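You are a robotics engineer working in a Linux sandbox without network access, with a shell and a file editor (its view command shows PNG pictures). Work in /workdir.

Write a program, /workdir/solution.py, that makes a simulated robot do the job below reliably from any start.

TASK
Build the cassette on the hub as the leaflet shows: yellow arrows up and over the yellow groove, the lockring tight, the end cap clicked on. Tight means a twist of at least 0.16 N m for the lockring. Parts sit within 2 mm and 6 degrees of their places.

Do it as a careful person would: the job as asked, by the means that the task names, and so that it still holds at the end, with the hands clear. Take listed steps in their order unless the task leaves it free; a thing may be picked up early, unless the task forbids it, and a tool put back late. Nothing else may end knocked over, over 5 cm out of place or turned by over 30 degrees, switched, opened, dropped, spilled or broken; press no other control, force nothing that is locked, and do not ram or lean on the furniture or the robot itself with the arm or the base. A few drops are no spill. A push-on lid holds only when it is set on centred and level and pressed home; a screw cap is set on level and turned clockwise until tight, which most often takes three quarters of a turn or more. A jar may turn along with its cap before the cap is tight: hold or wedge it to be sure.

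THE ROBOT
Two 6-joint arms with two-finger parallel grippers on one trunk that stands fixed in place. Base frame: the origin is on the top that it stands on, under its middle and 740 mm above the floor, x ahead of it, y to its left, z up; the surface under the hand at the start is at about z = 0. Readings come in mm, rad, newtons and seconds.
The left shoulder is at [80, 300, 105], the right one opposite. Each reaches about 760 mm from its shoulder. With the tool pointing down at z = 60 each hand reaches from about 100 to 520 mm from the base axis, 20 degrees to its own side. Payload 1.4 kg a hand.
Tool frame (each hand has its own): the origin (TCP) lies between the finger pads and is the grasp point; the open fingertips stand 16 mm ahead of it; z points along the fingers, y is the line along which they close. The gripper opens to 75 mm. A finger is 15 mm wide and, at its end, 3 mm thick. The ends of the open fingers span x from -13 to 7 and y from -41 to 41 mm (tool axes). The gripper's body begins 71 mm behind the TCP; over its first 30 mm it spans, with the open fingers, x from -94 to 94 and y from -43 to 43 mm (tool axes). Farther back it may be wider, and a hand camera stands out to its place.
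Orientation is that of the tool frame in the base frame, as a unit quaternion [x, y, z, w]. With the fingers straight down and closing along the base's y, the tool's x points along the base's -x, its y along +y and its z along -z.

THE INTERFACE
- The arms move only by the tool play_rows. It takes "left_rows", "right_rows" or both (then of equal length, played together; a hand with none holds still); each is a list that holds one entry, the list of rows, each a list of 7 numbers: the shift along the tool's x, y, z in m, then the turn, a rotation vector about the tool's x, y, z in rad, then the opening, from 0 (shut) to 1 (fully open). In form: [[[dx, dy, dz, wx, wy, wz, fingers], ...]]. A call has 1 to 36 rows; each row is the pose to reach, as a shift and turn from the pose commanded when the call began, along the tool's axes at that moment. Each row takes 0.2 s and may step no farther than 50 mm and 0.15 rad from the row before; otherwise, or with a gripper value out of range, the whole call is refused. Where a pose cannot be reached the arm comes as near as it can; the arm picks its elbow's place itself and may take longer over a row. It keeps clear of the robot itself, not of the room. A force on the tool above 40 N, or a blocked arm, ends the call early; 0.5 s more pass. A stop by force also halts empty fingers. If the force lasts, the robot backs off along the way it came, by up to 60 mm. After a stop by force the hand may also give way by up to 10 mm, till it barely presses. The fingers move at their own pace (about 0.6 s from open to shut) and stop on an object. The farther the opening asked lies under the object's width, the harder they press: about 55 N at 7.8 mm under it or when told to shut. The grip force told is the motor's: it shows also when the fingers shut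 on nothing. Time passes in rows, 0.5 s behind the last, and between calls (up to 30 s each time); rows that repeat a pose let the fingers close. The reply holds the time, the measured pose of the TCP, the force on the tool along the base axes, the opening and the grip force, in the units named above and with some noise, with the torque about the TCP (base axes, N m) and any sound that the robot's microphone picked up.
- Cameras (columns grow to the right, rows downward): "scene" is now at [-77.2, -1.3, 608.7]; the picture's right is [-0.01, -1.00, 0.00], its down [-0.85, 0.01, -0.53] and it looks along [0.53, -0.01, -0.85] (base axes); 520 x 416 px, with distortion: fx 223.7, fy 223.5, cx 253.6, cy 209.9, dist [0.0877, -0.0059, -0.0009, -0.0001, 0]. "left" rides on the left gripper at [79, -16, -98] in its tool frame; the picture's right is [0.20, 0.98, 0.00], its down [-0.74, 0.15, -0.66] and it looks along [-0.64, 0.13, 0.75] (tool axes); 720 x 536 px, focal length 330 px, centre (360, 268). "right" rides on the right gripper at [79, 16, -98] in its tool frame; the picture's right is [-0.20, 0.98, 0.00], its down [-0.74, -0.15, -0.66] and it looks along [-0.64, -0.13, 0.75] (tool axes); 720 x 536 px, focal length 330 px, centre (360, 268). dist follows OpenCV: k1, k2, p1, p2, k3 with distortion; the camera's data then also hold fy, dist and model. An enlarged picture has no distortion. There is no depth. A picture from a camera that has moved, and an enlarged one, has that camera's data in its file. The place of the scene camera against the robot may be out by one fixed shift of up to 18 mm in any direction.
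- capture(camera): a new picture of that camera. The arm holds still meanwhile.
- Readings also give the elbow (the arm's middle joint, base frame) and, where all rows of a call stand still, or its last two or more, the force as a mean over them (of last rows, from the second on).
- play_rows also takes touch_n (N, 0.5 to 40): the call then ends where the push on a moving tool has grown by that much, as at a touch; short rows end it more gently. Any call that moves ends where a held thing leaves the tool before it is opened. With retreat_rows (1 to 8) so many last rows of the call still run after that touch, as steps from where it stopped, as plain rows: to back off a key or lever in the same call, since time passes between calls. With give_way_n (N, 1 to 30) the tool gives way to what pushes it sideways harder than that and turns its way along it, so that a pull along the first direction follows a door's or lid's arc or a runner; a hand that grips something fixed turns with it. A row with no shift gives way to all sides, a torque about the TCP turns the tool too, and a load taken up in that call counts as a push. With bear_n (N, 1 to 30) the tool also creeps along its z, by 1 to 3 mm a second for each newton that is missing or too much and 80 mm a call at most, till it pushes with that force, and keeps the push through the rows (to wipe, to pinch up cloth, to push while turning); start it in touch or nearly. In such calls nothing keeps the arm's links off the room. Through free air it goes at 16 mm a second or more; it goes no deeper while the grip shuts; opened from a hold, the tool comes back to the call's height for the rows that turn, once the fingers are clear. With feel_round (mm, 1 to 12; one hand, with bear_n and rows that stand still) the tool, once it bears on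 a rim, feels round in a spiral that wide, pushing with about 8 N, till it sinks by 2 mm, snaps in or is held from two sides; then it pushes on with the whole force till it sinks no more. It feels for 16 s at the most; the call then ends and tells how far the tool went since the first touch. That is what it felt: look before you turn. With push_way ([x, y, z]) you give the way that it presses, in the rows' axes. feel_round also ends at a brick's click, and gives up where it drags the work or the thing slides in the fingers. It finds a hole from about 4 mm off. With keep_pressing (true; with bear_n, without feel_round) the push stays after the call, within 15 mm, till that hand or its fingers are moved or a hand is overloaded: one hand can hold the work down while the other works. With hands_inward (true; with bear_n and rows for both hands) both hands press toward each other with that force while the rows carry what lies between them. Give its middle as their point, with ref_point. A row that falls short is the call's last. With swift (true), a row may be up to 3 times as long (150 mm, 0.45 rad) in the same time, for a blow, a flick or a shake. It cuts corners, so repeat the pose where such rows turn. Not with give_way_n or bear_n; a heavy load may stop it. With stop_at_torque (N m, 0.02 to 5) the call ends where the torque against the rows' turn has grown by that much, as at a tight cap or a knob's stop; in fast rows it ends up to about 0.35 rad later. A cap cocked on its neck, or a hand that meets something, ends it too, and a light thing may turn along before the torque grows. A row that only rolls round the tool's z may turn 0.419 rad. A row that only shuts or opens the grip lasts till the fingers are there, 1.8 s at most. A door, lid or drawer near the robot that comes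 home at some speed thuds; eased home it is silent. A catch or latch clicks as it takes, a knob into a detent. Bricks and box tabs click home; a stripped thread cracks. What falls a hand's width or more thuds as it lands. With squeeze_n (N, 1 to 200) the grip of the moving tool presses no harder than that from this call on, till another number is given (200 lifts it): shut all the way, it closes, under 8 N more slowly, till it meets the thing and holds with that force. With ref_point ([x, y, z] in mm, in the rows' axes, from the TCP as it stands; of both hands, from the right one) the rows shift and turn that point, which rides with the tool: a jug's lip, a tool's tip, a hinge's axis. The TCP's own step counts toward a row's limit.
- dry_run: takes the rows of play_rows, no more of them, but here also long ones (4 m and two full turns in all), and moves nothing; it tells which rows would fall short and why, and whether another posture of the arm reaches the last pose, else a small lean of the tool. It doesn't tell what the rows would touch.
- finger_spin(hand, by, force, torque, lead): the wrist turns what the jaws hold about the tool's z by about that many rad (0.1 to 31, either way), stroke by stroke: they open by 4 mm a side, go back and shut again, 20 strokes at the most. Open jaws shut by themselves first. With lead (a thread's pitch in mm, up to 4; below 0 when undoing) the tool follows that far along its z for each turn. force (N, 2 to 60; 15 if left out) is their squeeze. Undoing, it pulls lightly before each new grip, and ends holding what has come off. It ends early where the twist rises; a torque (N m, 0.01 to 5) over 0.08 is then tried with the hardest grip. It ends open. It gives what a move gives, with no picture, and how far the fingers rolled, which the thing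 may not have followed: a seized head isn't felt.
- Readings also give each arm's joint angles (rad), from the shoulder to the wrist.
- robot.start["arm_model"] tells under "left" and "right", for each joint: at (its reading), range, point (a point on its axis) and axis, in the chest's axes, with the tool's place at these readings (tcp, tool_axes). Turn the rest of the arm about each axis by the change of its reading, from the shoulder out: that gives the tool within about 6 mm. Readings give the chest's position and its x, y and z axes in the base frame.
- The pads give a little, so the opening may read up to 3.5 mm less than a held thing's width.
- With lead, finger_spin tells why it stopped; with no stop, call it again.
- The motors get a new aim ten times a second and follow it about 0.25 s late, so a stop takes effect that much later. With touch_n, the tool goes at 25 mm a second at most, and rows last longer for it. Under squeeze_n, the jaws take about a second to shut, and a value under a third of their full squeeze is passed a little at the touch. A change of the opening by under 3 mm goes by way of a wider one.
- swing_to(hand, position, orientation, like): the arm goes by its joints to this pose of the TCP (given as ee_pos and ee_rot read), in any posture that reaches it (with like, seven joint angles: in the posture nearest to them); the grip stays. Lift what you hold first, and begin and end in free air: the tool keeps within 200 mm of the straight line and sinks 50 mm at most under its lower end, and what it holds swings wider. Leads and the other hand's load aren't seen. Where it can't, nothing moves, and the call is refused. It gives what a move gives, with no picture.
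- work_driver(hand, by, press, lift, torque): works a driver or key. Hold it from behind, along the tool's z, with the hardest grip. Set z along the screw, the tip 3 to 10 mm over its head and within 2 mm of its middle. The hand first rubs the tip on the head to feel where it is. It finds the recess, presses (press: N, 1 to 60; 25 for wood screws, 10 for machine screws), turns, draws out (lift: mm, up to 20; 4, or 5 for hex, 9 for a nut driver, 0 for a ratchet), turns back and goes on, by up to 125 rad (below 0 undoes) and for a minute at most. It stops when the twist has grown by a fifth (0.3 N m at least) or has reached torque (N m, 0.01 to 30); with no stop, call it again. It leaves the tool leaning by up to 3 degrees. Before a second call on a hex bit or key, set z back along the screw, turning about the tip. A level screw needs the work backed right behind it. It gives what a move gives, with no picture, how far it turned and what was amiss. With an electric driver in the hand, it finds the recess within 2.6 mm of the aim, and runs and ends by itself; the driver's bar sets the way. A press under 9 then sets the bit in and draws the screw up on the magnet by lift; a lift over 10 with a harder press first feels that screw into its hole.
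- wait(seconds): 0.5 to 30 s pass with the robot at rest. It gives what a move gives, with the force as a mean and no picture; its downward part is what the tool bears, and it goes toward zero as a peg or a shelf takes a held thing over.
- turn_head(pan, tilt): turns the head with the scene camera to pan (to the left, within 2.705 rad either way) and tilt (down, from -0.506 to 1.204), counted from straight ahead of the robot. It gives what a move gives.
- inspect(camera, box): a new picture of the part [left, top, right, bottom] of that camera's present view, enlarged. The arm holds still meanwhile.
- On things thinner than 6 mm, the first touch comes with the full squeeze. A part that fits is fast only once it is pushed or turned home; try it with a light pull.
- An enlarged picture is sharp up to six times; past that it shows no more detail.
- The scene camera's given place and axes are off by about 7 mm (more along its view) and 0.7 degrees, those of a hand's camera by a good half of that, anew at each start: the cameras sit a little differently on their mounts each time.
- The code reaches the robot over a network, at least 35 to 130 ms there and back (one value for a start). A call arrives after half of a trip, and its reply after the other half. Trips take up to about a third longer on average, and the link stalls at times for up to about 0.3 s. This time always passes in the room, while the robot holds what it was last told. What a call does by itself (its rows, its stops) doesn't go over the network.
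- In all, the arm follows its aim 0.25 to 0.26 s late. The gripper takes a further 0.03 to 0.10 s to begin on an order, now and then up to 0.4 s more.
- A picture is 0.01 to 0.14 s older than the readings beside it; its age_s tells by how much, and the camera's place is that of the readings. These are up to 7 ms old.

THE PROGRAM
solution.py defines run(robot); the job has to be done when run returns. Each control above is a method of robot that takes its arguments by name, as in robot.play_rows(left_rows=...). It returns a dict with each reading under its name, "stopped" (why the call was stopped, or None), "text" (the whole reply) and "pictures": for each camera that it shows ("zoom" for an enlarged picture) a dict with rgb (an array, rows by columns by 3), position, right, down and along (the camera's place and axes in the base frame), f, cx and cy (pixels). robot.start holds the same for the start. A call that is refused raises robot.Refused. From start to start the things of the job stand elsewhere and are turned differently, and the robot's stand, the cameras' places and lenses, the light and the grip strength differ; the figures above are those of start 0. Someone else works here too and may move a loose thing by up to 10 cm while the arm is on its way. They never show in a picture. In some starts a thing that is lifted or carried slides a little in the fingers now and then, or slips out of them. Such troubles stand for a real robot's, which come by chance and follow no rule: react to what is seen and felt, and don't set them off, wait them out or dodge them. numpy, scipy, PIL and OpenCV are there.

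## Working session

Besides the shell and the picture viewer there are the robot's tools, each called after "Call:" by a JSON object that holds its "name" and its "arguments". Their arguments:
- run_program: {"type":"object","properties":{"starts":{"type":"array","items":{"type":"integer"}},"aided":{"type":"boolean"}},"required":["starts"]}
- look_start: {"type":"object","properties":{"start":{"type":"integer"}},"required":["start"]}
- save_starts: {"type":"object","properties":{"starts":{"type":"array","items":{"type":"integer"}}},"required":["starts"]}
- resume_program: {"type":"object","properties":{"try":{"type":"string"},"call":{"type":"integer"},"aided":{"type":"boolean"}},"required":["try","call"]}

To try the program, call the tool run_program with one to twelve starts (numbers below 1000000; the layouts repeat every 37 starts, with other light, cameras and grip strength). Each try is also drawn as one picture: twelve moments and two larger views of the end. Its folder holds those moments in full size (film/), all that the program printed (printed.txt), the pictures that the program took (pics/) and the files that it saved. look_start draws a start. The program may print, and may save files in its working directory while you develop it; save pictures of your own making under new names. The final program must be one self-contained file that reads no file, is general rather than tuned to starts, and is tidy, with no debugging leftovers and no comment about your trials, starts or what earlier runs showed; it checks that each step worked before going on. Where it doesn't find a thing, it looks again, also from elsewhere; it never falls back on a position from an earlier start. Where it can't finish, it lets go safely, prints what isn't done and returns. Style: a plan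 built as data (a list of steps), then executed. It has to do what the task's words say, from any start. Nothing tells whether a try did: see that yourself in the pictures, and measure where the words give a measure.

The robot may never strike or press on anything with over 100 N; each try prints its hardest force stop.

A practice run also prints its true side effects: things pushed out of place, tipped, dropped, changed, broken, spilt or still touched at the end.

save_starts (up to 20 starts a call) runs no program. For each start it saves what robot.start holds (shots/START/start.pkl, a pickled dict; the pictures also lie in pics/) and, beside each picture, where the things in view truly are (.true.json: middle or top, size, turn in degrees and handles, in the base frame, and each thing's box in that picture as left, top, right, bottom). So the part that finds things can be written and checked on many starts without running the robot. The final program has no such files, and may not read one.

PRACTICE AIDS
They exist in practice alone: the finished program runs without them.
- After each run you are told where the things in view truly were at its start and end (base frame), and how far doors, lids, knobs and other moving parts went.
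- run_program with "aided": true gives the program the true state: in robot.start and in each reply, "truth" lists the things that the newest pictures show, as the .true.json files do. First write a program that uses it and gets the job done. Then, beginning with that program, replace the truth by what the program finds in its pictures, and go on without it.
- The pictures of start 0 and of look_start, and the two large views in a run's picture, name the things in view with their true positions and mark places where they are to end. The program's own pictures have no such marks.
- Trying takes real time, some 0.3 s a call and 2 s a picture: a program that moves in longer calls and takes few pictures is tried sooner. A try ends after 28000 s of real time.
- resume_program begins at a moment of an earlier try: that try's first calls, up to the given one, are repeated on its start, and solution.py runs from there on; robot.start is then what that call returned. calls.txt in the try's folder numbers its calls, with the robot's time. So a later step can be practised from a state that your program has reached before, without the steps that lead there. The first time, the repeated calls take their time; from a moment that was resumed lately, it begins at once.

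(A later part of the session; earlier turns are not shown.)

```bash
cd /workdir && cat src/a_math.py src/b_belief.py
```

```text
"""Builds a cassette on a hub with two soft, roughly calibrated arms.

One Kalman filter holds the errors of the arms and cameras and the places of all things. Every
picture is matched against the outlines of those things and corrects the filter. The job is the
list PLAN at the end of this file. Lengths are in mm, poses are 4 x 4 matrices in the base frame.
"""
import cv2
import numpy as np
from scipy.sparse.csgraph import dijkstra
from scipy.spatial.transform import Rotation


class Trouble(Exception):
    """A step did not work."""


# ------------------------------------------------------------------------------------ geometry

def frame(position=(0, 0, 0), turn=(0, 0, 0)):
    T = np.eye(4)
    T[:3, :3] = Rotation.from_rotvec(turn).as_matrix()
    T[:3, 3] = position
    return T


def shift(x, y, z):
    T = np.eye(4)
    T[:3, 3] = x, y, z
    return T


def hinge(axis, angle):
    """Turns about one of the coordinate axes, for an array of angles in rad."""
    i, j = (axis + 1) % 3, (axis + 2) % 3
    T = np.zeros(np.shape(angle) + (4, 4))
    T[..., axis, axis] = T[..., 3, 3] = 1
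    T[..., i, i] = T[..., j, j] = np.cos(angle)
    T[..., j, i] = np.sin(angle)
    T[..., i, j] = -np.sin(angle)
    return T


def rx(degrees):
    return hinge(0, np.radians(degrees))


def ry(degrees):
    return hinge(1, np.radians(degrees))


def rz(degrees):
    return hinge(2, np.radians(degrees))


def inv(T):
    return np.linalg.inv(T)


def apply(T, points):
    return np.asarray(points, float) @ np.swapaxes(T[..., :3, :3], -1, -2) + (
        T[:3, 3] if T.ndim == 2 else T[..., None, :3, 3])


def offset(A, B):
    """Shift and rotation vector that lead from pose A to pose B, in the axes of A."""
    D = inv(A) @ B
    return np.r_[D[:3, 3], Rotation.from_matrix(D[:3, :3]).as_rotvec()]


def between(A, B, part):
    d = offset(A, B) * part
    return A @ frame(d[:3], d[3:])


def adjoint(T):
    """Carries a small motion (shift, turn) from the frame T into the frame that T is given in."""
    A = np.zeros((6, 6))
    A[:3, :3] = A[3:, 3:] = T[:3, :3]
    A[:3, 3:] = np.cross(T[:3, 3], T[:3, :3].T).T
    return A


def norm(v):
    return np.linalg.norm(v, axis=-1)


def unit(v):
    return v / np.maximum(norm(v), 1e-9)[..., None]


def wrap(angle, period=360.0):
    return (angle + period / 2) % period - period / 2


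def grid(*axes):
    return np.stack(np.meshgrid(*axes, indexing="ij"), -1).reshape(-1, len(axes)).astype(float)


def spread(mm, degrees):
    """Standard deviations of a pose."""
    return np.r_[np.broadcast_to(mm, 3), np.radians(np.broadcast_to(degrees, 3))]


# ---------------------------------------------------------------------------------- kinematics

JOINTS = [0, 1, 3, 4, 5, 6]
LOW = np.array([-2.583, -1.535, 0.035, -1.535, 0.035, -2.059])
HIGH = np.array([3.019, 2.059, 3.054, 1.535, 3.106, 2.059])
AXES = [2, 1, 1, 1, 2, 0]
REST = np.array([0, 0, np.pi / 2, 0, np.pi / 2, 0])
FLANGE = shift(166.3, 0, -44.05) @ ry(90)
DOWN = ry(180)
MASSES = [(1, 1.2, (0, 0, 132)), (2, 1.0, (125, 0, 50)), (3, 0.45, (60, 0, 0)),
          (4, 0.4, (20, 0, 0)), (5, 0.6, (85, 0, -10))]


def senses(side):
    return np.array([side, 1, 1, 1, -side, side])


def links(side, q):
    """Frames of the six links and of the tool; side is 1 for the right arm and -1 for the left."""
    steps = [(59.8, -300 * side, 0), (20, 0, 105.1), (0, 0, 264), (245, 0, 60), (74, 0, 0), (0, 0, 0)]
    angles = (np.asarray(q) - REST) * senses(side)
    T, frames = np.eye(4), []
    for j, step in enumerate(steps):
        T = T @ shift(*step) @ hinge(AXES[j], angles[..., j])
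        frames.append(T)
    return np.stack(frames + [T @ FLANGE], -3)


def forward(side, q):
    return links(side, q)[..., 6, :, :]


def inverse(side, T):
    """Joint angles for tool poses, and the room that they leave to the limits (negative: none)."""
    wrist = (T @ [-44.05, 0, -166.3, 1])[..., :3] - [59.8, -300 * side, 105.1]
    swing = np.arctan2(wrist[..., 1], wrist[..., 0])
    local = hinge(2, -swing) @ T
    pitch = np.arctan2(-local[..., 2, 2], local[..., 0, 2])
    yaw = np.arccos(np.clip(side * local[..., 1, 2], -1, 1))
    out = norm(wrist[..., :2]) - 20 - 74 * np.cos(pitch)
    up = wrist[..., 2] + 74 * np.sin(pitch)
    upper, lower = 264.0, np.hypot(245, 60)
    cosine = (out ** 2 + up ** 2 - upper ** 2 - lower ** 2) / (2 * upper * lower)
    bend = np.arccos(np.clip(cosine, -1, 1))
    shoulder = np.arctan2(out, up) - np.arctan2(lower * np.sin(bend), upper + lower * np.cos(bend))
    elbow = bend + np.arctan2(60, 245)
    rest = hinge(2, side * (yaw - np.pi / 2)) @ hinge(1, -pitch) @ local @ ry(-90)
    roll = side * np.arctan2(rest[..., 2, 1], rest[..., 1, 1])
    q = np.stack([side * swing, shoulder, elbow, wrap(pitch - shoulder - elbow + np.pi / 2, 2 * np.pi), yaw, roll], -1)
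    room = np.minimum(np.minimum(q - LOW, HIGH - q).min(-1), bend - 0.25)
    return q, np.where(np.abs(cosine) < 1, room, -1.0)


def joint_motions(side, frames):
    """The small motion (shift at the origin, turn) that a unit turn of each joint makes."""
    axes = frames[np.arange(6), :3, AXES] * senses(side)[:, None]
    return np.vstack([np.cross(frames[:6, :3, 3], axes).T, axes.T])


def weight_torques(side, q):
    """Rough torques of the arm's own weight on its joints, in N m."""
    frames = links(side, q)
    motions, torques = joint_motions(side, frames), np.zeros(6)
    for link, mass, centre in MASSES:
        rise = motions[2] + np.cross(motions[3:].T, apply(frames[link], centre))[:, 2]
        torques[:link + 1] -= 0.00981 * mass * rise[:link + 1]
    return torques


# -------------------------------------------------------------------------------------- belief

class Belief:
    """The joint covariance of all estimates. The estimates themselves are held by the nodes."""

    def __init__(self):
        self.cover = np.zeros((0, 0))
        self.nodes = []

    def enrol(self, node, sigma):
        known = len(self.cover)
        self.cover = np.pad(self.cover, (0, len(sigma)))
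        self.cover[known:, known:] = np.diag(np.square(sigma))
        self.nodes.append(node)
        return slice(known, known + len(sigma))

    def nudge(self, step):
        for node in self.nodes:
            node.nudge(step[node.rows])

    def keep(self):
        return self.cover.copy(), [node.value for node in self.nodes]

    def restore(self, kept):
        self.cover = kept[0].copy()
        for node, value in zip(self.nodes, kept[1]):
            node.value = value

    def carry(self, rows, law, noise):
        """Replaces some errors by a linear function of all errors plus fresh noise."""
        self.cover[rows] = law @ self.cover
        self.cover[:, rows] = self.cover @ law.T
        self.cover[rows, rows] += np.diag(np.square(noise))

    def measure(self, law, miss, sigma):
        gain = self.cover @ law.T @ np.linalg.inv(law @ self.cover @ law.T + np.diag(np.square(sigma)))
        self.nudge(gain @ miss)
        self.cover -= gain @ law @ self.cover


class Node:
    """A frame whose pose in its parent's frame is estimated."""

    def __init__(self, belief, parent, value, sigma):
        self.belief, self.parent, self.value = belief, parent, value
        self.rows = belief.enrol(self, sigma)

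    def pose(self):
        return self.parent.pose() @ self.value if self.parent else self.value

    def motion(self):
        """How the frame moves in the base frame with each of the errors."""
        law = self.parent.motion() if self.parent else np.zeros((6, len(self.belief.cover)))
        law[:, self.rows] += adjoint(self.pose())
        return law

    def against(self, other):
        """How the frame moves against another one with each of the errors, in its own axes."""
        return adjoint(inv(self.pose())) @ (self.motion() - other.motion())

    def doubt(self, other):
        law = self.against(other)
        return np.sqrt(np.abs(np.diag(law @ self.belief.cover @ law.T)))

    def nudge(self, step):
        if step.any():
            self.value = self.value @ frame(step[:3], step[3:])

    def attach(self, parent, noise):
        """Lets the frame ride with another one from now on."""
        self.belief.carry(self.rows, self.against(parent), noise)
        self.parent, self.value = parent, inv(parent.pose()) @ self.pose()

    def loosen(self, noise):
        self.attach(self.parent, noise)

    def put(self, parent, value, sigma):
        self.belief.carry(self.rows, np.zeros((6, len(self.belief.cover))), sigma)
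        self.parent, self.value = parent, value


class Joints(Node):
    """The tool frame of an arm. A true joint angle is its reading plus a fixed offset, a sag
    under the arm's weight and a rest that changes as the arm moves."""

    OFFSET = np.radians([1.5, 1.5, 1.5, 2.5, 2.5, 2.5])
    SAG = np.radians([0, 0.15, 0.2, 0.8, 0.8, 0])
    REST = np.radians([0.15, 0.15, 0.15, 0.3, 0.3, 0.3])

    def __init__(self, belief, side, q):
        super().__init__(belief, None, np.zeros(18), np.r_[self.OFFSET, self.SAG, self.REST])
        self.side, self.q, self.load = side, q, weight_torques(side, q)

    def moved_to(self, q):
        fade = np.exp(-norm(q - self.q) / 0.5)
        rows = slice(self.rows.stop - 6, self.rows.stop)
        self.belief.carry(rows, fade * np.eye(len(self.belief.cover))[rows], self.REST * np.sqrt(1 - fade ** 2))
        self.value = np.r_[self.value[:12], fade * self.value[12:]]
        self.q, self.load = q, weight_torques(self.side, q)

    def true(self):
        return self.q + self.value[:6] + self.value[6:12] * self.load + self.value[12:]

    def reading_for(self, q):
        rest = self.value[12:] * np.exp(-norm(q - self.true()) / 0.5)
        return q - self.value[:6] - self.value[6:12] * weight_torques(self.side, q - self.value[:6]) - rest

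    def pose(self):
        return forward(self.side, self.true())

    def motion(self):
        law = np.zeros((6, len(self.belief.cover)))
        turns = joint_motions(self.side, links(self.side, self.true()))
        law[:, self.rows] = np.hstack([turns, turns * self.load, turns])
        return law

    def nudge(self, step):
        self.value = self.value + step
```

```bash
cd /workdir && cat src/c_shapes.py
```

```text
# -------------------------------------------------------------------------------------- shapes

def circle(radius, count, centre=(0, 0)):
    """Points and outward normals of a circle; a negative radius makes a bore."""
    angles = (np.arange(count) + 0.5) * 2 * np.pi / count
    normals = np.c_[np.cos(angles), np.sin(angles)]
    return centre + abs(radius) * normals, np.sign(radius) * normals


def polyline(corners, step):
    """Points and normals along a line that has the material on its left."""
    corners = np.asarray(corners, float)
    points, normals = [], []
    for a, b in zip(corners, corners[1:]):
        count = max(1, round(norm(b - a) / step))
        points += [a + (b - a) * (k + 0.5) / count for k in range(count)]
        normals += [unit(b - a)[::-1] * [1, -1]] * count
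    return np.array(points), np.array(normals)


def rectangle(x, y, step, corner=8.0):
    points, normals = polyline([(-x, -y), (x, -y), (x, y), (-x, y), (-x, -y)], step)
    straight = (np.abs(points) < [x - corner, y - corner]).any(1)
    return points[straight], normals[straight]


def around(line, angles):
    """Copies of a line, turned about the origin."""
    turns = rz(np.asarray(angles))[:, :2, :2]
    return tuple(np.concatenate(part @ np.swapaxes(turns, 1, 2)) for part in line)


def level(points, z):
    return np.c_[points, np.full(len(points), float(z))]


def box(low, high):
    """A box as a list of planes (outward normal, distance)."""
    return np.c_[np.vstack([np.eye(3), -np.eye(3)]), np.r_[high, -np.asarray(low, float)]]


def behind_rings(points, eye, rings):
    """Which points are hidden by upright hollow cylinders (x, y, inner, outer, bottom, top)."""
    x, y, inner, outer, bottom, top = np.asarray(rings, float).T[..., None]
    way = eye - points
    climb = np.where(np.abs(way[:, 2]) < 1e-6, 1e-6, way[:, 2])
    a, b = (bottom + 0.2 - points[:, 2]) / climb, (top - 0.2 - points[:, 2]) / climb
    first, last = np.maximum(np.minimum(a, b), 0.5 / norm(way)), np.minimum(np.maximum(a, b), 1)
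    dx, dy = points[:, 0] - x, points[:, 1] - y
    nearest = np.clip(-(dx * way[:, 0] + dy * way[:, 1]) / (norm(way[:, :2]) ** 2 + 1e-9), first, last)
    radii = [np.hypot(dx + t * way[:, 0], dy + t * way[:, 1]) for t in (nearest, first, last)]
    return ((first < last) & (radii[0] < outer - 0.2) & (np.maximum(*radii[1:]) > inner + 0.2)).any(0)


def behind_planes(points, eye, planes):
    """Which points are hidden by a convex body."""
    outside = points @ planes[:, :3].T - planes[:, 3]
    rate = (eye - points) @ planes[:, :3].T
    cut = -outside / np.where(np.abs(rate) < 1e-9, 1e-9, rate)
    return np.where(rate < 0, cut, 0).max(1).clip(0) < np.where(rate >= 0, cut, 1).min(1).clip(None, 1)


def behind_balls(points, eye, centres, radii):
    way = eye - points
    part = np.clip(((centres[:, None] - points) * way).sum(-1) / norm(way) ** 2, 0, 1)
    return (norm(points + part[..., None] * way - centres[:, None]) < radii[:, None]).any(0)


class Shape:
    """A thing's upright walls, the rings that it fills and its coloured spots. Its bulk, which the
    arms keep clear of, is a list of blocks: (middle, half size, radius added in x and y)."""

    def __init__(self, slack=(0.06, 0.1)):
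        self.walls, self.rings, self.spots, self.bulk = [], [], [], []
        self.slack = spread(*slack)

    def wall(self, line, bottom, top, foot=True):
        self.walls.append((*line, bottom, top, foot))
        return self

    def tube(self, outer, bottom, top, inner=0.0, centre=(0, 0), foot=True, step=2.5):
        self.rings.append((*centre, inner or -1, outer, bottom, top))
        if inner:
            self.wall(circle(-inner, round(6.3 * inner / step), centre), bottom, top, foot)
        return self.wall(circle(outer, max(10, round(6.3 * outer / step)), centre), bottom, top, foot)

    def block(self, bottom, top, radius=0.0, centre=(0, 0), half=(0, 0)):
        self.bulk.append((*centre, (bottom + top) / 2, *half, (top - bottom) / 2, radius))
        return self

    def spot(self, colour, points, z, wanted=True):
        self.spots.append((colour, level(points, z), wanted))
        return self

    def outline(self, eye):
        """Points on the edges that face the eye, with their tangents and outward normals."""
        found = []
        for points, normals, bottom, top, foot in self.walls:
            facing = ((eye[:2] - points) * normals).sum(1)
            along = level(normals[:, ::-1] * [-1, 1], 0)
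            for z, open_to_eye, wanted in ((top, eye[2] > top, True), (bottom, eye[2] < bottom, foot)):
                seen = wanted & (open_to_eye | (facing > 0))
                found.append(np.hstack([level(points, z), along, level(normals, 0)])[seen])
        for x, y, _, radius, bottom, top in self.rings:
            away = eye[:2] - (x, y)
            if top - bottom > 4.5 and norm(away) > 1.5 * radius:
                half = np.degrees(np.arccos(radius / norm(away)))
                for out in around([unit(away)[None]], [-half, half])[0]:
                    found.append([[*((x, y) + radius * out), z, 0, 0, 1, *out, 0]
                                  for z in np.linspace(bottom + 1.5, top - 1.5, min(6, round((top - bottom) / 2.5)))])
        found = np.vstack(found)
        tall = [ring for ring in self.rings if ring[5] - ring[4] > 4.5]
        if tall:
            found = found[~behind_rings(found[:, :3], eye, tall)]
        return found[:, :3], found[:, 3:6], found[:, 6:]


class FingerShape(Shape):
    """The edges of the open fingers as the hand's own camera sees them."""

    INNER = [(-8.7, 38.25, 13.6), (-14.3, 37.65, 5.0), (-19.3, 37.85, -0.3), (-27.2, 38.3, -9.4)]
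    OUTER = [(5.1, 42.5, 3.0), (5.25, 44.85, -10.8), (5.3, 46.9, -16.9), (5.3, 54.5, -34.6)]

    def __init__(self):
        super().__init__((0.1, 0.05))
        edges = []
        for corners, out in ((np.array(self.INNER), -1), (np.array(self.OUTER), 1)):
            edges += [[*(a + (b - a) * t), *unit(b - a), 0, out, 0]
                      for a, b in zip(corners, corners[1:]) for t in np.linspace(0.1, 0.9, 6)]
        self.edges = np.vstack([edges, np.array(edges) * np.tile([1, -1, 1], 3)])
        self.spots = [("black", self.edges[::2, :3] + k * self.edges[::2, 6:], k < 0) for k in (-1.2, 1.5)]

    def outline(self, eye):
        return self.edges[:, :3], self.edges[:, 3:6], self.edges[:, 6:]


def plate_shape(x, y, colour, slack):
    """A base plate with a screw in each corner."""
    shape = Shape(slack).wall(rectangle(x, y, (x + y) / 20), 0, PLATE, foot=False).block(0, PLATE, half=(x, y))
    for centre in grid([7.7 - x, x - 7.7], [7.7 - y, y - 7.7]):
        shape.wall(circle(3.25, 10, centre), PLATE, PLATE + 0.3, foot=False)
    shape.spot(colour, rectangle(x - 7, y - 7, (x + y) / 10)[0], PLATE)
    return shape.spot(colour, rectangle(x + 9, y + 9, (x + y) / 10)[0], PLATE, False)


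def stand_shape():
    shape = plate_shape(42, 60, "blue", (0.25, 0.15))
    shape.tube(28.6, 91.6, 94.6, foot=False, step=5)
    shape.spot("red", circle(13, 10)[0], 125)
    shape.rings += [(0, 0, -1, 29, 8, 45), (0, 0, -1, 19, 45, 102)]
    return shape.block(0, 102, 29).block(0, 30, half=(30, 30))


def freehub_shape():
    """The splined body and the axle's end; the origin is the middle of the body's top."""
    shape = Shape().tube(9.43, -5, 3.0, foot=False, step=1.5).tube(7.4, 3.0, 11.2, foot=False, step=1.5)
    shape.wall(circle(6.5, 30), 11.2, 12, foot=False).wall(circle(-15.05, 54), -5, 0, foot=False)
    ribs = np.array([(14.3, 30.7)] + [(angle - 10.7, angle + 10.7) for angle in range(60, 320, 40)] + [(329.3, 345.7)]) + 180
    shape.wall(arcs(17.4, ribs), -36.2, -0.85, foot=False).tube(20.1, -39.2, -36.2, foot=False, step=3)
    shape.rings.append((0, 0, 15.0, 17.2, -36.2, -0.5))
    shape.block(-39, 0, 17.2).block(0, 12, 7.4)
    return shape.spot("red", circle(15.5, 24)[0], 0).spot("red", circle(5, 8)[0], 12, False)


def tray_shape():
    shape = plate_shape(131, 135, "grey", (0.25, 0.1))
    for centre in POSTS:
        shape.tube(14.45, 24, 27.7, centre=centre, foot=False, step=4)
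        shape.rings.append((*centre, -1, 20.5, PLATE, 24))
        shape.block(0, 24, 20.5, centre)
    return shape


def rack_shape():
    shape = plate_shape(85, 117.6, "grey", (0.25, 0.1))
    for centre in SLOTS.values():
        shape.block(0, 21, centre=centre, half=(7, 35))
    return shape


def leaflet_shape():
    """The origin is the middle of the lower edge; x runs up the sheet."""
    width, height = LEAFLET
    shape = Shape((1, 0.3)).block(-12, 0, centre=(height / 2, 0), half=(height / 2, width / 2))
    points, normals = rectangle(height / 2, width / 2, 15)
    shape.wall((points + (height / 2, 0), normals), -1, 0, foot=False)
    for margin in (-7, 12):
        shape.spot("white", rectangle(height / 2 + margin, width / 2 + margin, 25)[0] + (height / 2, 0), 0, margin < 0)
    return shape


def polar(radius, degrees):
    return radius * np.stack([np.cos(np.radians(degrees)), np.sin(np.radians(degrees))], -1)


def arcs(radius, spans, step=6.0):
    """Points and normals on arcs of a circle; a negative radius makes a bore."""
    angles = np.concatenate([np.linspace(a + 2, b - 2, max(2, round((b - a) / step))) for a, b in spans])
    return polar(abs(radius), angles), polar(np.sign(radius), angles)


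def flanks(radius, spans):
    """The radial sides of splines."""
    angles = np.ravel(spans)
    return polar(radius, angles), polar(1, angles + np.tile([-90, 90], len(spans)))


def ring_shape(radius, height, bore, teeth=0):
    """A part that goes on the hub. The origin is the middle of its underside."""
    shape = Shape().block(0, height, radius)
    shape.radius, shape.height, shape.bore, shape.teeth = radius, height, bore, teeth
    return shape


def sprocket_shape(teeth, collar=0.0):
    """The x axis runs through the yellow arrow."""
    pitch, half, top = 6.35 / np.sin(np.pi / teeth), 180 / teeth, collar + SHEET
    seat = (pitch, 0) - polar(4.15, np.array([60, 30, 0]))
    corner = seat[0] + np.arange(2, 6, 0.01)[:, None] * polar(1, -30)
    flank = apply(rz(half), level(np.vstack([corner[np.abs(norm(corner) - pitch - 2).argmin()], seat]), 0))[:, :2]
    tooth = polyline(np.vstack([flank[::-1] * [1, -1], flank]), 2.2)
    tabs = np.array([(-12.5, 12.5)] + [(angle - 7.5, angle + 7.5) for angle in range(40, 360, 40)])
    gaps = np.c_[tabs[:, 1], np.r_[tabs[1:, 0], 347.5]]
    shape = ring_shape(pitch + 2, top, 16.4, teeth).wall(around(tooth, 2 * half * np.arange(teeth)), collar, top)
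    for line in (arcs(-16.45, tabs), arcs(-17.75, gaps), flanks(17.1, tabs)):
        shape.wall(line, 0, top, foot=False)
    shape.rings.append((0, 0, 16.4, pitch + 1.5, collar, top))
    return shape.spot("yellow", grid([19.5, 20.5], [-0.7, 0, 0.7]), top + 0.05)


def spacer_shape():
    return ring_shape(21.3, SPACER, 17.65).tube(21.3, 0, SPACER, inner=17.65, step=2)


def lockring_shape():
    shape = ring_shape(18, 12, 10.2).tube(18, 5, 12, inner=10.2, step=2).tube(14.7, 0, 5, step=2)
    return shape.spot("purple", circle(14, 24)[0], 12).spot("purple", circle(24, 24)[0], 11, False)


def cap_shape():
    shape = ring_shape(9.5, 16, 7.5).tube(9.5, 0, 16, inner=6, step=1.3)
    return shape.spot("yellow", circle(7.8, 20)[0], 16).spot("yellow", circle(14, 20)[0], 15, False)


PLATE, SHEET, SPACER, TOP = 7.7, 1.6, 2.35, 141.2
POSTS = [(x, y) for x in (-96, -24, 48) for y in (105, 35, -35, -105) if (x, y) != (48, 35)]
SLOTS = {25: (55, 57.5), 23: (55, -57.5), 21: (0, -57.5), 19: (-55, 57.5), 17: (0, 57.5), 15: (-55, -57.5)}
LEAFLET, LEAN = (426, 305), 31
```

```bash
cd /workdir && cat src/d_vision.py
```

```text
# -------------------------------------------------------------------------------------- vision

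def ramp(value, low, high):
    return np.clip((value - low) / (high - low), 0, 1).astype(np.float32)


def balance(rgb):
    """Gains that give the table's wood its usual colour, to take out a camera's colour cast."""
    pixels = cv2.blur(np.asarray(rgb), (5, 5)).reshape(-1, 3)[::7] + 4.0
    tint = -np.diff(np.log(pixels))
    warm = (tint.sum(1) > 0.42) & (pixels[:, 0] > 90)
    if warm.sum() < 100:
        return np.ones(3, np.float32)
    counts, *bins = np.histogram2d(*tint[warm].T, bins=40, range=[(-0.2, 1.0)] * 2)
    peak = np.unravel_index(cv2.GaussianBlur(counts, (0, 0), 1.5).argmax(), counts.shape)
    wood = warm & (norm(tint - [bins[0][peak[0]], bins[1][peak[1]]]) < 0.1)
    return ((200, 158, 100) / np.median(pixels[wood], 0)).astype(np.float32)


class Picture:
    """A picture without distortion, taken by the camera of a node."""

    WAYS = 6

    def __init__(self, data, camera):
        self.camera, self.rgb = camera, np.asarray(data["rgb"])
        self.focal, self.centre = float(data["f"]), np.array([data["cx"], data["cy"]], float)
        self.size = np.array(self.rgb.shape[1::-1])
        self.tone = cv2.GaussianBlur(np.sqrt(self.rgb.astype(np.float32) + 4), (0, 0), 0.9)
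        dx, dy = (cv2.Sobel(self.tone, cv2.CV_32F, *way, scale=1 / 8) for way in ((1, 0), (0, 1)))
        xx, xy, yy = (dx * dx).sum(2), (dx * dy).sum(2), (dy * dy).sum(2)
        self.grain = float(np.sqrt(np.percentile(xx[::4, ::4], 40))) + 0.015
        angles = np.arange(self.WAYS) * np.pi / self.WAYS
        across = [np.sqrt(np.abs(c * c * xx + 2 * c * s * xy + s * s * yy))
                  for c, s in zip(np.cos(angles).tolist(), np.sin(angles).tolist())]
        self.edges = []
        for k in range(self.WAYS):
            clear = np.maximum(across[k] - 1.5 * across[k - self.WAYS // 2] - 2 * self.grain, 0)
            self.edges.append(clear / (clear + 0.2))
        self.maps = {}

    def colour(self, name):
        if name not in self.maps:
            r, g, b = np.log(cv2.GaussianBlur(self.rgb * self.camera.gains, (0, 0), 0.8) + 8).transpose(2, 0, 1)
            self.maps[name] = {
                "red": lambda: ramp(r - np.maximum(g, b), 0.45, 0.8),
                "blue": lambda: ramp(b - r, 0.3, 0.55) * ramp(g - r, 0, 0.15),
                "purple": lambda: ramp(np.minimum(r, b) - g, 0.15, 0.4),
                "yellow": lambda: ramp(g - b, 0.7, 1.0) * ramp(r - g, 0.75, 0.55),
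                "grey": lambda: ramp(r - b, 0.4, 0.2) * ramp(g, 5.2, 4.9),
                "white": lambda: ramp(r - b, 0.45, 0.3) * ramp(g, 4.9, 5.15),
                "black": lambda: ramp(g, 4.9, 3.4),
            }[name]()
        return self.maps[name]

    def pixels(self, points):
        """Image places of points that are given in the camera's frame."""
        return points[..., :2] / np.maximum(points[..., 2:], 1) * self.focal + self.centre

    def project(self, points):
        return self.pixels(apply(inv(self.camera.pose()), points))

    def ground(self, pixel, z):
        """Where the line of sight through a pixel meets a level."""
        eye = self.camera.pose()
        way = eye[:3, :3] @ np.r_[(pixel - self.centre) / self.focal, 1]
        return eye[:3, 3] + way * (z - eye[2, 3]) / way[2]

    def inside(self, pixels, border=4):
        return ((pixels > border) & (pixels < self.size - border)).all(-1)

    def sample(self, image, pixels):
        at = np.clip(pixels, 0, self.size - 1).astype(int)
        return image[at[..., 1], at[..., 0]]

    def flow(self, view, points):
        """How the pixels of a thing's points move with a small motion of the thing."""
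        seen = apply(view, points)
        depth = np.maximum(seen[:, 2], 1)[:, None, None]
        lens = np.concatenate([np.tile(np.eye(2), (len(seen), 1, 1)), -seen[:, :2, None] / depth], 2)
        shifts = self.focal / depth * lens @ view[:3, :3]
        return np.concatenate([shifts, np.cross(points[:, None], shifts)], 2)

    def match(self, pixels, normals, scale):
        """How far along its normal the likeliest edge lies from each pixel, and its weight."""
        steps = np.arange(-2.5 * scale - 2, 2.5 * scale + 2.01, 0.5)
        line = pixels[:, None] + steps[:, None] * normals[:, None] - 0.5
        tone = sum(cv2.remap(self.tone, (line + k * (normals[:, ::-1] * [-1, 1])[:, None]).astype(np.float32),
                             None, cv2.INTER_LINEAR, borderMode=cv2.BORDER_REPLICATE) for k in (-1.5, 0, 1.5)) / 3
        slope = norm(tone[:, 2:] - tone[:, :-2])
        before, here, after = slope[:, :-2], slope[:, 1:-1], slope[:, 2:]
        places = steps[2:-2] + 0.25 * np.clip((before - after) / np.minimum(before - 2 * here + after, -1e-6), -2, 2)
        strength = np.where((here > before) & (here >= after), np.maximum(here - 2 * self.grain, 0), 0)
        best = np.arange(len(pixels)), (strength * np.exp(-0.5 * (places / scale) ** 2)).argmax(1)
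        miss, strength = places[best], strength[best]
        return miss, strength / (strength + 0.15) / (1 + (miss / scale) ** 2) ** 2


class Thing(Node):
    def __init__(self, belief, name, shape, parent, value, sigma):
        super().__init__(belief, parent, value, sigma)
        self.name, self.shape = name, shape


class Sight:
    """The visible edges of one thing in one picture."""

    def __init__(self, picture, thing, hidden):
        self.picture, self.thing = picture, thing
        self.slip = np.zeros(6)
        view, pose = self.view(), thing.pose()
        eye = picture.camera.pose()[:3, 3]

        def visible(points):
            seen = apply(view, points)
            return picture.inside(picture.pixels(seen)) & (seen[:, 2] > 20) & ~hidden(apply(pose, points), eye, thing)

        points, tangents, outward = thing.shape.outline(inv(view)[:3, 3])
        keep = visible(points)
        self.points = points[keep]
        shifts = picture.flow(view, self.points)[..., :3]
        normals = unit(np.einsum("nij,nj->ni", shifts, tangents[keep]))[:, ::-1] * [1, -1]
        self.normals = normals * np.sign(np.einsum("ni,nij,nj->n", normals, shifts, outward[keep]) + 1e-9)[:, None]
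        self.spots = [(colour, spots[visible(spots)], wanted) for colour, spots, wanted in thing.shape.spots]

    def view(self):
        return inv(self.picture.camera.pose()) @ self.thing.pose() @ frame(self.slip[:3], self.slip[3:])

    def evidence(self, scale):
        """Normal equations for the thing's pose against the camera. Edges may all look a little
        too wide, and each picture may be off as a whole by the slack of the thing's shape."""
        view = self.view()
        miss, weight = self.picture.match(self.picture.pixels(apply(view, self.points)), self.normals, scale)
        self.quality = float(weight.mean())
        law = np.c_[np.einsum("ni,nij->nj", self.normals, self.picture.flow(view, self.points)), np.ones(len(miss))]
        weight = weight / scale ** 2
        H, b = law.T @ (law * weight[:, None]), law.T @ (weight * miss)
        share = H[:6, 6] / (H[6, 6] + 1 / 0.4 ** 2)
        H, b = H[:6, :6] - np.outer(share, H[6, :6]), b[:6] - share * b[6]
        damp = np.linalg.inv(np.eye(6) + H * self.thing.shape.slack ** 2)
        return damp @ H, damp @ (b + H @ self.slip)


def search(belief, sights, random):
    """Looks for the best match of edges and colours among all likely errors, coarse to fine."""
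    laws = np.vstack([sight.thing.against(sight.picture.camera) for sight in sights])
    values, vectors = np.linalg.eigh(laws @ belief.cover @ laws.T)
    kept = values > 1e-12
    root, lift = vectors[:, kept] * np.sqrt(values[kept]), belief.cover @ laws.T @ (vectors[:, kept] / np.sqrt(values[kept]))
    groups, across = [], []
    for k, sight in enumerate(sights):
        picture, view = sight.picture, sight.view()
        some = random.permutation(len(sight.points))[:150]
        normals = sight.normals[some]
        ways = np.round(np.arctan2(normals[:, 1], normals[:, 0]) / np.pi * picture.WAYS).astype(int) % picture.WAYS
        sets = [(way, sight.points[some][ways == way], 1.0) for way in range(picture.WAYS)]
        for key, points, sign in sets + [(colour, spots, 1.0 if wanted else -1.0) for colour, spots, wanted in sight.spots]:
            if len(points):
                flow = picture.flow(view, points) @ root[6 * k:6 * k + 6]
                groups.append((picture, key, picture.pixels(apply(view, points)), flow, sign))
        across.append(np.einsum("ni,nij->nj", normals, picture.flow(view, sight.points[some]) @ root[6 * k:6 * k + 6]))
    across = np.vstack(across)
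    _, reach, axes = np.linalg.svd(across / np.sqrt(len(across)), full_matrices=False)
    if reach[0] < 1.5:
        return np.zeros(len(lift))
    axes, reach = axes[reach > 0.4], reach[reach > 0.4]
    groups = [(*group[:3], (group[3] @ axes.T).astype(np.float32), group[4]) for group in groups]
    tries = random.normal(size=(3000, len(reach))) * random.uniform(0.5, 1.6, (3000, 1))
    for scale in np.geomspace(max(reach[0] / 2.5, 2), 1.5, max(2, round(np.log2(reach[0])))):
        maps, width = {}, (2 * round(scale / 2) + 1,) * 2
        for picture, key, *_ in groups:
            if (picture, key) not in maps:
                image = picture.colour(key) if isinstance(key, str) else cv2.dilate(picture.edges[key], np.ones(width))
                maps[picture, key] = cv2.blur(cv2.blur(image, width), width)
        for _ in range(3):
            score = -0.5 * norm(tries) ** 2
            for picture, key, pixels, flow, sign in groups:
                moved = pixels + (tries.astype(np.float32) @ flow.reshape(-1, len(reach)).T).reshape(len(tries), -1, 2)
                score += 0.7 * sign * picture.sample(maps[picture, key], moved).sum(1)
            best = tries[np.argsort(-score)[:40]]
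            jitter = random.normal(size=(760, len(reach))) * np.minimum(0.6, scale / reach) * random.uniform(0.2, 1, (760, 1))
            tries = np.vstack([best, np.tile(best, (19, 1)) + jitter])
    return lift @ axes.T @ best[0]


def refine(belief, pictures, things, hidden, random):
    """Corrects the belief with what the pictures show of the things. Returns for each thing the
    share of its edges that were found."""
    def sights():
        found = [Sight(picture, thing, hidden) for picture in pictures for thing in things]
        return [sight for sight in found if len(sight.points) >= 12]

    seen = sights()
    if not seen:
        return {thing: 0.0 for thing in things}
    total = search(belief, seen, random)
    belief.nudge(total)
    seen, same = sights() or seen, np.eye(len(total))
    laws = [sight.thing.against(sight.picture.camera) for sight in seen]
    for scale in (3.0, 3.0, 2.2, 2.2, 1.6, 1.3, 1.3, 1.3):
        equations = [sight.evidence(scale) for sight in seen]
        H = sum(law.T @ part @ law for law, (part, _) in zip(laws, equations))
        b = sum(law.T @ part for law, (_, part) in zip(laws, equations))
        cover = np.linalg.solve(same + belief.cover @ H, belief.cover)
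        step = cover @ (b + H @ total) - total
        for sight, law, (H, b) in zip(seen, laws, equations):
            sight.slip = sight.thing.shape.slack ** 2 * (b - H @ law @ step)
        belief.nudge(step)
        total = total + step
    belief.cover = (cover + cover.T) / 2
    return {thing: max([sight.quality for sight in seen if sight.thing is thing], default=0.0) for thing in things}
```

```bash
cd /workdir && cat src/e_arm.py src/f_cell.py
```

```text
# ---------------------------------------------------------------------------------------- arms

FULL_OPENING = 75.0
LINK_BALLS = np.array(
    [(0, 0, 0, 35, 50), (0, 20, 0, 105, 48), (1, 0, 0, 264, 48), (2, 245, 0, 60, 42), (3, 30, 0, 25, 36),
     (3, 74, 0, 50, 38), (4, 0, 0, 0, 36), (4, 30, 0, 0, 32), (6, -44, 0, -112, 31)]
    + [(1, 0, 0, z, 38) for z in (55, 105, 155, 205)] + [(2, x, 0, 58, 36) for x in (15, 60, 105, 150, 195)]
    + [(6, x, y, -82, 19) for x in (-14, -44, -74) for y in (-28, 0, 28)])
FINGER_BALLS = np.array(
    [(1, 1.5, 13, 3), (-4, 1.5, 13, 3), (0, 2, 6, 4), (-8, 2, 6, 4), (-1, 3, -4, 5), (-15, 3, -4, 5), (-3, 6, -17, 7),
     (-22, 6, -17, 7), (-6, 9, -35, 10), (-32, 9, -35, 10), (-10, 14, -56, 14), (-48, 14, -56, 14)])


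def pose_of(position, quaternion):
    return frame(position, Rotation.from_quat(quaternion).as_rotvec())


def camera_pose(data):
    T = frame(data["position"])
    T[:3, :3] = Rotation.from_matrix(np.c_[data["right"], data["down"], data["along"]]).as_matrix()
    return T


class Camera(Node):
    def __init__(self, belief, name, parent, value, sigma, data):
        super().__init__(belief, parent, value, sigma)
        self.name, self.gains = name, balance(data["rgb"])
        self.focal, self.centre = float(data["f"]), np.array([data["cx"], data["cy"]], float)
        self.size = np.array(np.shape(data["rgb"])[1::-1])
        self.barrel = float(data["dist"][0]) if "dist" in data else 0.0

    def box(self, point, radius):
        """The part of the view that shows a ball."""
        seen = apply(inv(self.pose()), point)
        way = seen[:2] / max(seen[2], 1)
        half = np.clip(self.focal * radius / max(seen[2], 1) * np.sqrt(1 + way @ way) / self.size[1], 1 / 12, 0.5) * self.size
        middle = np.clip(self.centre + self.focal * way * (1 + self.barrel * (way @ way)), half, self.size - half)
        return [float(edge) for edge in (*(middle - half), *(middle + half))]


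class Arm:
    """One arm. Goals are true poses; the commands lead them by what the soft joints lag."""

    def __init__(self, cell, name, side):
        self.cell, self.name, self.side = cell, name, side
        start = cell.robot.start
        read = pose_of(start[name + "_ee_pos"], start[name + "_ee_rot"])
        self.tool = Joints(cell.belief, side, inverse(side, read)[0])
        data = start["pictures"][name]
        self.camera = Camera(cell.belief, name, self.tool, inv(read) @ camera_pose(data), spread((2.5, 2.5, 5), 0.35), data)
        self.fingers = Thing(cell.belief, name + " fingers", FingerShape(), self.tool, np.eye(4), spread(0, 0))
        self.aim, self.aim_known, self.held = self.tool.q, False, None
        self.note(start, True)
        self.opening = min(self.width, FULL_OPENING)

    def note(self, reply, moved):
        read = pose_of(reply[self.name + "_ee_pos"], reply[self.name + "_ee_rot"])
        change = offset(forward(self.side, self.tool.q), read)
        if moved or norm(change[:3]) > 0.3 or norm(change[3:]) > 0.004:
            self.tool.moved_to(inverse(self.side, read)[0])
        self.width, self.grip = reply[self.name + "_width"], reply[self.name + "_gripper_force"]
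        self.force, self.torque = (np.array(reply[self.name + key]) for key in ("_contact_force", "_wrist_torque"))

    def pose(self):
        return self.tool.pose()

    def balls(self, q, width=None):
        """Centres and radii of balls that stand for the arm and what it holds."""
        width = self.width if width is None else width
        x, y, z = self.camera.value[:3, 3]
        extra = [(x, y, z, 19), (x - 30, y, z - 5, 8), (x - 55, y, z - 10, 8)]
        extra += [(x, sense * (y + width / 2), z, radius) for x, y, z, radius in FINGER_BALLS for sense in (-1, 1)]
        if self.held:
            shape = self.held.shape
            rim = apply(self.held.value, level(circle(shape.radius - 2, 12)[0], shape.height / 2))
            extra += [(*point, max(2, shape.height / 2)) for point in rim]
        balls = np.vstack([LINK_BALLS, np.c_[np.full(len(extra), 6), extra]])
        frames = links(self.side, q)[..., balls[:, 0].astype(int), :3, :]
        return (frames[..., :3] @ balls[:, 1:4, None])[..., 0] + frames[..., 3], balls[:, 4], balls[:, 0]

    def hides(self, points, eye):
        tool = inv(self.pose())
        centres, radii, _ = self.balls(self.tool.true())
        hidden = behind_balls(points, eye, centres[radii > 30], radii[radii > 30])
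        points, eye, gap = apply(tool, points), apply(tool, eye), self.width / 2
        for sense in (-1, 1):
            finger = np.array([(0, -sense, 0, 0.3 - gap), (1, 0, 0, 6.5), (0, 0, 1, 17.5), (0, 0, -1, 72),
                               (-1, 0, 0.78, 20.5), (0, sense, 0.42, gap + 9.5)])
            hidden |= behind_planes(points, eye, finger)
        return hidden | behind_planes(points, eye, box((-90, -gap - 38, -92), (7, gap + 38, -58)))

    def call(self, control, **arguments):
        reply = getattr(self.cell.robot, control)(**arguments)
        for arm in self.cell.arms:
            arm.note(reply, arm is self)
        return reply

    def resume(self):
        """Makes the commanded pose known again by commanding one."""
        q = np.clip(self.tool.q, LOW + 0.01, HIGH - 0.01)
        T = forward(self.side, q)
        self.call("swing_to", hand=self.name, position=T[:3, 3].tolist(), like=np.insert(q, 2, 0).tolist(),
                  orientation=Rotation.from_matrix(T[:3, :3]).as_quat().tolist())
        self.aim, self.aim_known = q, True

    def play(self, aims, opening=None, **options):
        """Commands a list of joint angles, one a row. Returns the last reply."""
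        self.opening = self.opening if opening is None else float(np.clip(opening, 0, FULL_OPENING))
        aims = np.clip(aims, LOW + 0.004, HIGH - 0.004)
        for first in range(0, len(aims), 36):
            begin = forward(self.side, self.aim)
            rows = [[*(offset(begin, T) * np.repeat([0.001, 1], 3)).tolist(), self.opening / FULL_OPENING]
                    for T in forward(self.side, aims[first:first + 36])]
            reply = self.call("play_rows", **{self.name + "_rows": [rows]}, **options)
            self.aim = aims[first:first + 36][-1]
            if reply["stopped"] or "out of reach" in reply["text"]:
                self.aim, self.aim_known = self.tool.q, False
                break
        return reply

    def ramp(self, start, end, step):
        """Joint angles for rows from one posture to another, eased at both ends."""
        T = forward(self.side, np.linspace(start, end, 21))
        moves = np.array([offset(a, b) for a, b in zip(T, T[1:])]) * 20
        count = max(norm(moves[:, :3]).max() / step, norm(moves[:, 3:]).max() / 0.135, np.abs(end - start).max() / 0.2)
        speeds = np.r_[0.4, np.ones(int(np.ceil(count))), 0.5, 0.2] if count > 1 else np.ones(1)
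        return start + (end - start) * (np.cumsum(speeds) / speeds.sum())[:, None]

    def follow(self, postures, opening=None):
        """Goes through true postures in free air."""
        if not self.aim_known:
            self.resume()
        stops = [self.aim] + [self.tool.reading_for(q) for q in postures]
        reply = self.play(np.vstack([self.ramp(a, b, 42) for a, b in zip(stops, stops[1:])]), opening)
        return self.aim_known and not reply["stopped"]

    def travel(self, goal, opening=None, ignore=()):
        """Goes to a posture or a tool pose on a way that is clear."""
        q = goal if goal.ndim == 1 else inverse(self.side, goal)[0]
        width = max(self.width, 0 if opening is None else opening)
        for _ in range(3):
            if self.follow(self.cell.route(self, q, width, ignore), opening):
                return
        raise Trouble(f"the {self.name} arm was stopped on its way")

    def aims_for(self, poses, gain=1.0):
        """Commands for true poses near the present one, keeping the present lead."""
        q, room = inverse(self.side, np.array(poses))
        if room.min() < -0.03:
            raise Trouble(f"the {self.name} arm does not reach far enough")
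        return self.aim + gain * (np.array([self.tool.reading_for(one) for one in q]) - self.tool.q)

    def glide(self, goal, step=10.0, opening=None, **options):
        """Moves the tool on a straight line."""
        here = self.pose()
        way = offset(here, goal)
        count = int(max(1, np.ceil(norm(way[:3]) / step), np.ceil(norm(way[3:]) / 0.1)))
        return self.play(self.aims_for([between(here, goal, (k + 1) / count) for k in range(count)]), opening, **options)

    def settle(self, goal, mm=0.5, degrees=0.5, point=np.eye(4), tries=6):
        """Corrects the command until a frame that rides with the tool has come to its goal."""
        for _ in range(tries):
            miss = offset(self.pose() @ point, goal)
            if norm(miss[:3]) < mm and np.degrees(norm(miss[3:])) < degrees:
                return True
            self.play(self.aims_for([goal @ inv(point)], 0.65))
        return False

    def fingers_to(self, opening, **options):
        return self.play([self.aim] * 2, opening, **options)


# ---------------------------------------------------------------------------------- work place

def block_distance(points, blocks):
    """Distance from points to the nearest of some blocks."""
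    beyond = np.abs(points[:, None] - blocks[:, :3]) - blocks[:, 3:6]
    flat = np.hypot(beyond[..., 0].clip(0), beyond[..., 1].clip(0)) + beyond[..., :2].max(-1).clip(None, 0) - blocks[:, 6]
    return (np.hypot(flat.clip(0), beyond[..., 2].clip(0)) + np.maximum(flat, beyond[..., 2]).clip(None, 0)).min(1)


class Cell:
    """The robot, the things around it and what is believed about them."""

    def __init__(self, robot):
        self.robot, self.belief, self.random = robot, Belief(), np.random.default_rng(1)
        self.right, self.left = self.arms = Arm(self, "right", 1), Arm(self, "left", -1)
        data = robot.start["pictures"]["scene"]
        self.head = Node(self.belief, None, camera_pose(data), spread(0, 0))
        self.scene = Camera(self.belief, "scene", self.head, np.eye(4), spread((7, 7, 11), 0.6), data)
        self.table = Node(self.belief, None, np.eye(4), spread((0, 0, 2), (0.05, 0.05, 0)))
        self.things = []
        self.add("head post", Shape().block(0, 700, 40, (-15, 0)), self.table, np.eye(4), spread(0, 0))

    def add(self, name, shape, parent, value, sigma):
        self.things.append(Thing(self.belief, name, shape, parent, value, sigma))
        return self.things[-1]

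    def other(self, arm):
        return self.left if arm is self.right else self.right

    # ---- seeing

    def hidden(self, points, eye, thing):
        hidden = np.zeros(len(points), bool)
        if not isinstance(thing.shape, FingerShape) and len(points):
            for arm in self.arms:
                hidden |= arm.hides(points, eye)
            for cover in self.things:
                if cover is not thing and cover.shape.rings:
                    local = inv(cover.pose())
                    hidden |= behind_rings(apply(local, points), apply(local, eye), cover.shape.rings)
        return hidden

    def picture(self, camera, point=None, radius=None):
        """A picture of the whole view, or of a ball around a point."""
        box = [0, 0, *map(int, camera.size)] if point is None else camera.box(point, radius)
        data = self.robot.inspect(camera=camera.name, box=box)["pictures"]["zoom"]
        if camera is self.scene:
            self.head.value = camera_pose(data)
        return Picture(data, camera)

    def fit(self, pictures, things, least=None):
        """Corrects the belief by pictures, unless one of the things in least matches worse than
        its value there. Returns whether it did."""
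        kept = self.belief.keep()
        self.quality = refine(self.belief, pictures, things, self.hidden, self.random)
        if any(self.quality[thing] < value for thing, value in (least or {}).items()):
            self.belief.restore(kept)
            return False
        return True

    def scan(self, picture, shape, poses):
        """How well the colours of a shape show in a picture, for each of many poses (0 to 1)."""
        scores = []
        for colour, spots, wanted in shape.spots:
            pixels = picture.project(apply(poses, spots))
            shown = picture.sample(cv2.blur(picture.colour(colour), (5, 5)), pixels)
            scores.append(((shown if wanted else 1 - shown) * picture.inside(pixels)).mean(-1))
        return np.prod(scores, 0)

    def viewpoint(self, arm, point, distance, way, play=25.0, avoid=(), see=()):
        """A posture from which the hand's camera sees a point, from about a distance and a direction.
        It keeps clear of the other arm in the postures in avoid, and sees the points in see."""
        count, random = 6000, self.random
        ways = unit(unit(np.asarray(way, float)) + random.normal(size=(count, 3)) * np.radians(play) * random.uniform(0.2, 1.3, (count, 1)))
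        ranges = distance * random.uniform(0.85, 1.5, count)
        eyes = np.tile(np.eye(4), (count, 1, 1))
        across = unit(np.cross(ways, random.normal(size=(count, 3))))
        eyes[:, :3] = np.stack([across, np.cross(across, ways), -ways, point + ways * ranges[:, None]], -1)
        aside, below = random.uniform(-22, 22, count), random.uniform(12, 27, count)
        q, room = inverse(arm.side, eyes @ rx(-below) @ ry(aside) @ inv(arm.camera.value))
        cost = (np.degrees(np.arccos(np.clip(ways @ unit(np.asarray(way, float)), -1, 1))) / play + 3 * np.abs(np.log(ranges / distance))
                + 0.25 * norm(q - arm.tool.true()) + np.abs(aside) / 60 + 2 * (0.3 - room).clip(0))
        best = [k for k in np.argsort(cost) if room[k] > 0.08][:250]
        other = self.other(arm)
        clear = self.clearance(arm, q[best], FULL_OPENING, others=list(avoid) or None) if best else []
        for k, gap in zip(best, clear):
            if gap > 28 and not any(behind_balls(np.vstack([point, *see]), eyes[k, :3, 3], centres[radii > 9], radii[radii > 9] + 6).any()
                                    for centres, radii, _ in map(other.balls, list(avoid) or [other.tool.true()])):
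                return q[k]
        raise Trouble(f"the {arm.name} camera finds no free view")

    # ---- keeping clear

    def clearance(self, arm, postures, width=None, ignore=(), others=None):
        """The least distance of an arm from the table, the things, the other arm and its own base."""
        centres, radii, link = arm.balls(postures, width)
        moving = link > 0
        base = norm(centres[:, link > 3, None] - centres[:, None, link < 2]) - radii[link > 3, None] - radii[link < 2]
        centres, radii = centres[:, moving], radii[moving]
        gaps = centres[..., 2] - self.table.pose()[2, 3] + (0 if self.table not in ignore else 1e3)
        other = self.other(arm)
        for thing in self.things:
            if thing.shape.bulk and thing not in ignore and thing is not arm.held and thing is not other.held:
                blocks, local = np.array(thing.shape.bulk), apply(inv(thing.pose()), centres)
                reach = (np.abs(blocks[:, :3]) + blocks[:, 3:6] + blocks[:, 6:] * [1, 1, 0]).max(0)
                near = (np.abs(local) < reach + 45 + radii[:, None]).all(-1)
                gaps[near] = np.minimum(gaps[near], block_distance(local[near], blocks))
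        gaps = np.minimum((gaps - radii).min(1), base.min((1, 2)) + 10)
        for q in [other.tool.true()] if others is None else others:
            theirs, sizes, _ = other.balls(q)
            squares = (centres ** 2).sum(-1)[..., None] + (theirs ** 2).sum(-1) - 2 * centres @ theirs.T
            gaps = np.minimum(gaps, (np.sqrt(squares.clip(0)) - radii[:, None] - sizes).min((1, 2)))
        return np.minimum(gaps, 45)

    def route(self, arm, goal, width, ignore=()):
        """Postures that lead to a goal with room to spare: the shortest way through a random road map."""
        start = arm.tool.true()
        ends = np.array([start, goal])
        end_gaps, end_places = self.clearance(arm, ends, width, ignore), forward(arm.side, ends)[:, :3, 3]

        def free(q):
            away = norm(forward(arm.side, q)[:, None, :3, 3] - end_places)
            return self.clearance(arm, q, width, ignore) >= np.minimum((end_gaps - 2 + 0.2 * away).min(1), 30)

        raised = [np.r_[q[0], -0.3, 1.4, 0.9, q[4:]] for q in ends]
        for count in (0, 40, 100, 200):
            mix = self.random.dirichlet([0.4] * 4, count) @ np.vstack([ends, raised])
            extra = np.clip(mix + self.random.normal(size=(count, 6)) * 0.17, LOW + 0.12, HIGH - 0.12)
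            extra = extra[extra[:, 2] > 0.6]
            nodes = np.vstack([ends, extra[free(extra)] if len(extra) else extra])
            cost = norm((nodes[:, None] - nodes) * [2, 2, 1.5, 1, 0.7, 0.4]) + 0.3
            checked = np.eye(len(nodes), dtype=bool)
            for _ in range(150):
                before = dijkstra(cost, indices=0, return_predecessors=True)[1]
                if before[1] < 0:
                    break
                path = [1]
                while path[0]:
                    path.insert(0, before[path[0]])
                for a, b in zip(path, path[1:]):
                    steps = 3 + int(cost[a, b] * 12)
                    if not checked[a, b] and not free(np.linspace(nodes[a], nodes[b], steps)).all():
                        cost[a, b] = cost[b, a] = 0
                        break
                    checked[a, b] = checked[b, a] = True
                else:
                    return nodes[path[1:]]
        raise Trouble(f"the {arm.name} arm finds no free way")
```

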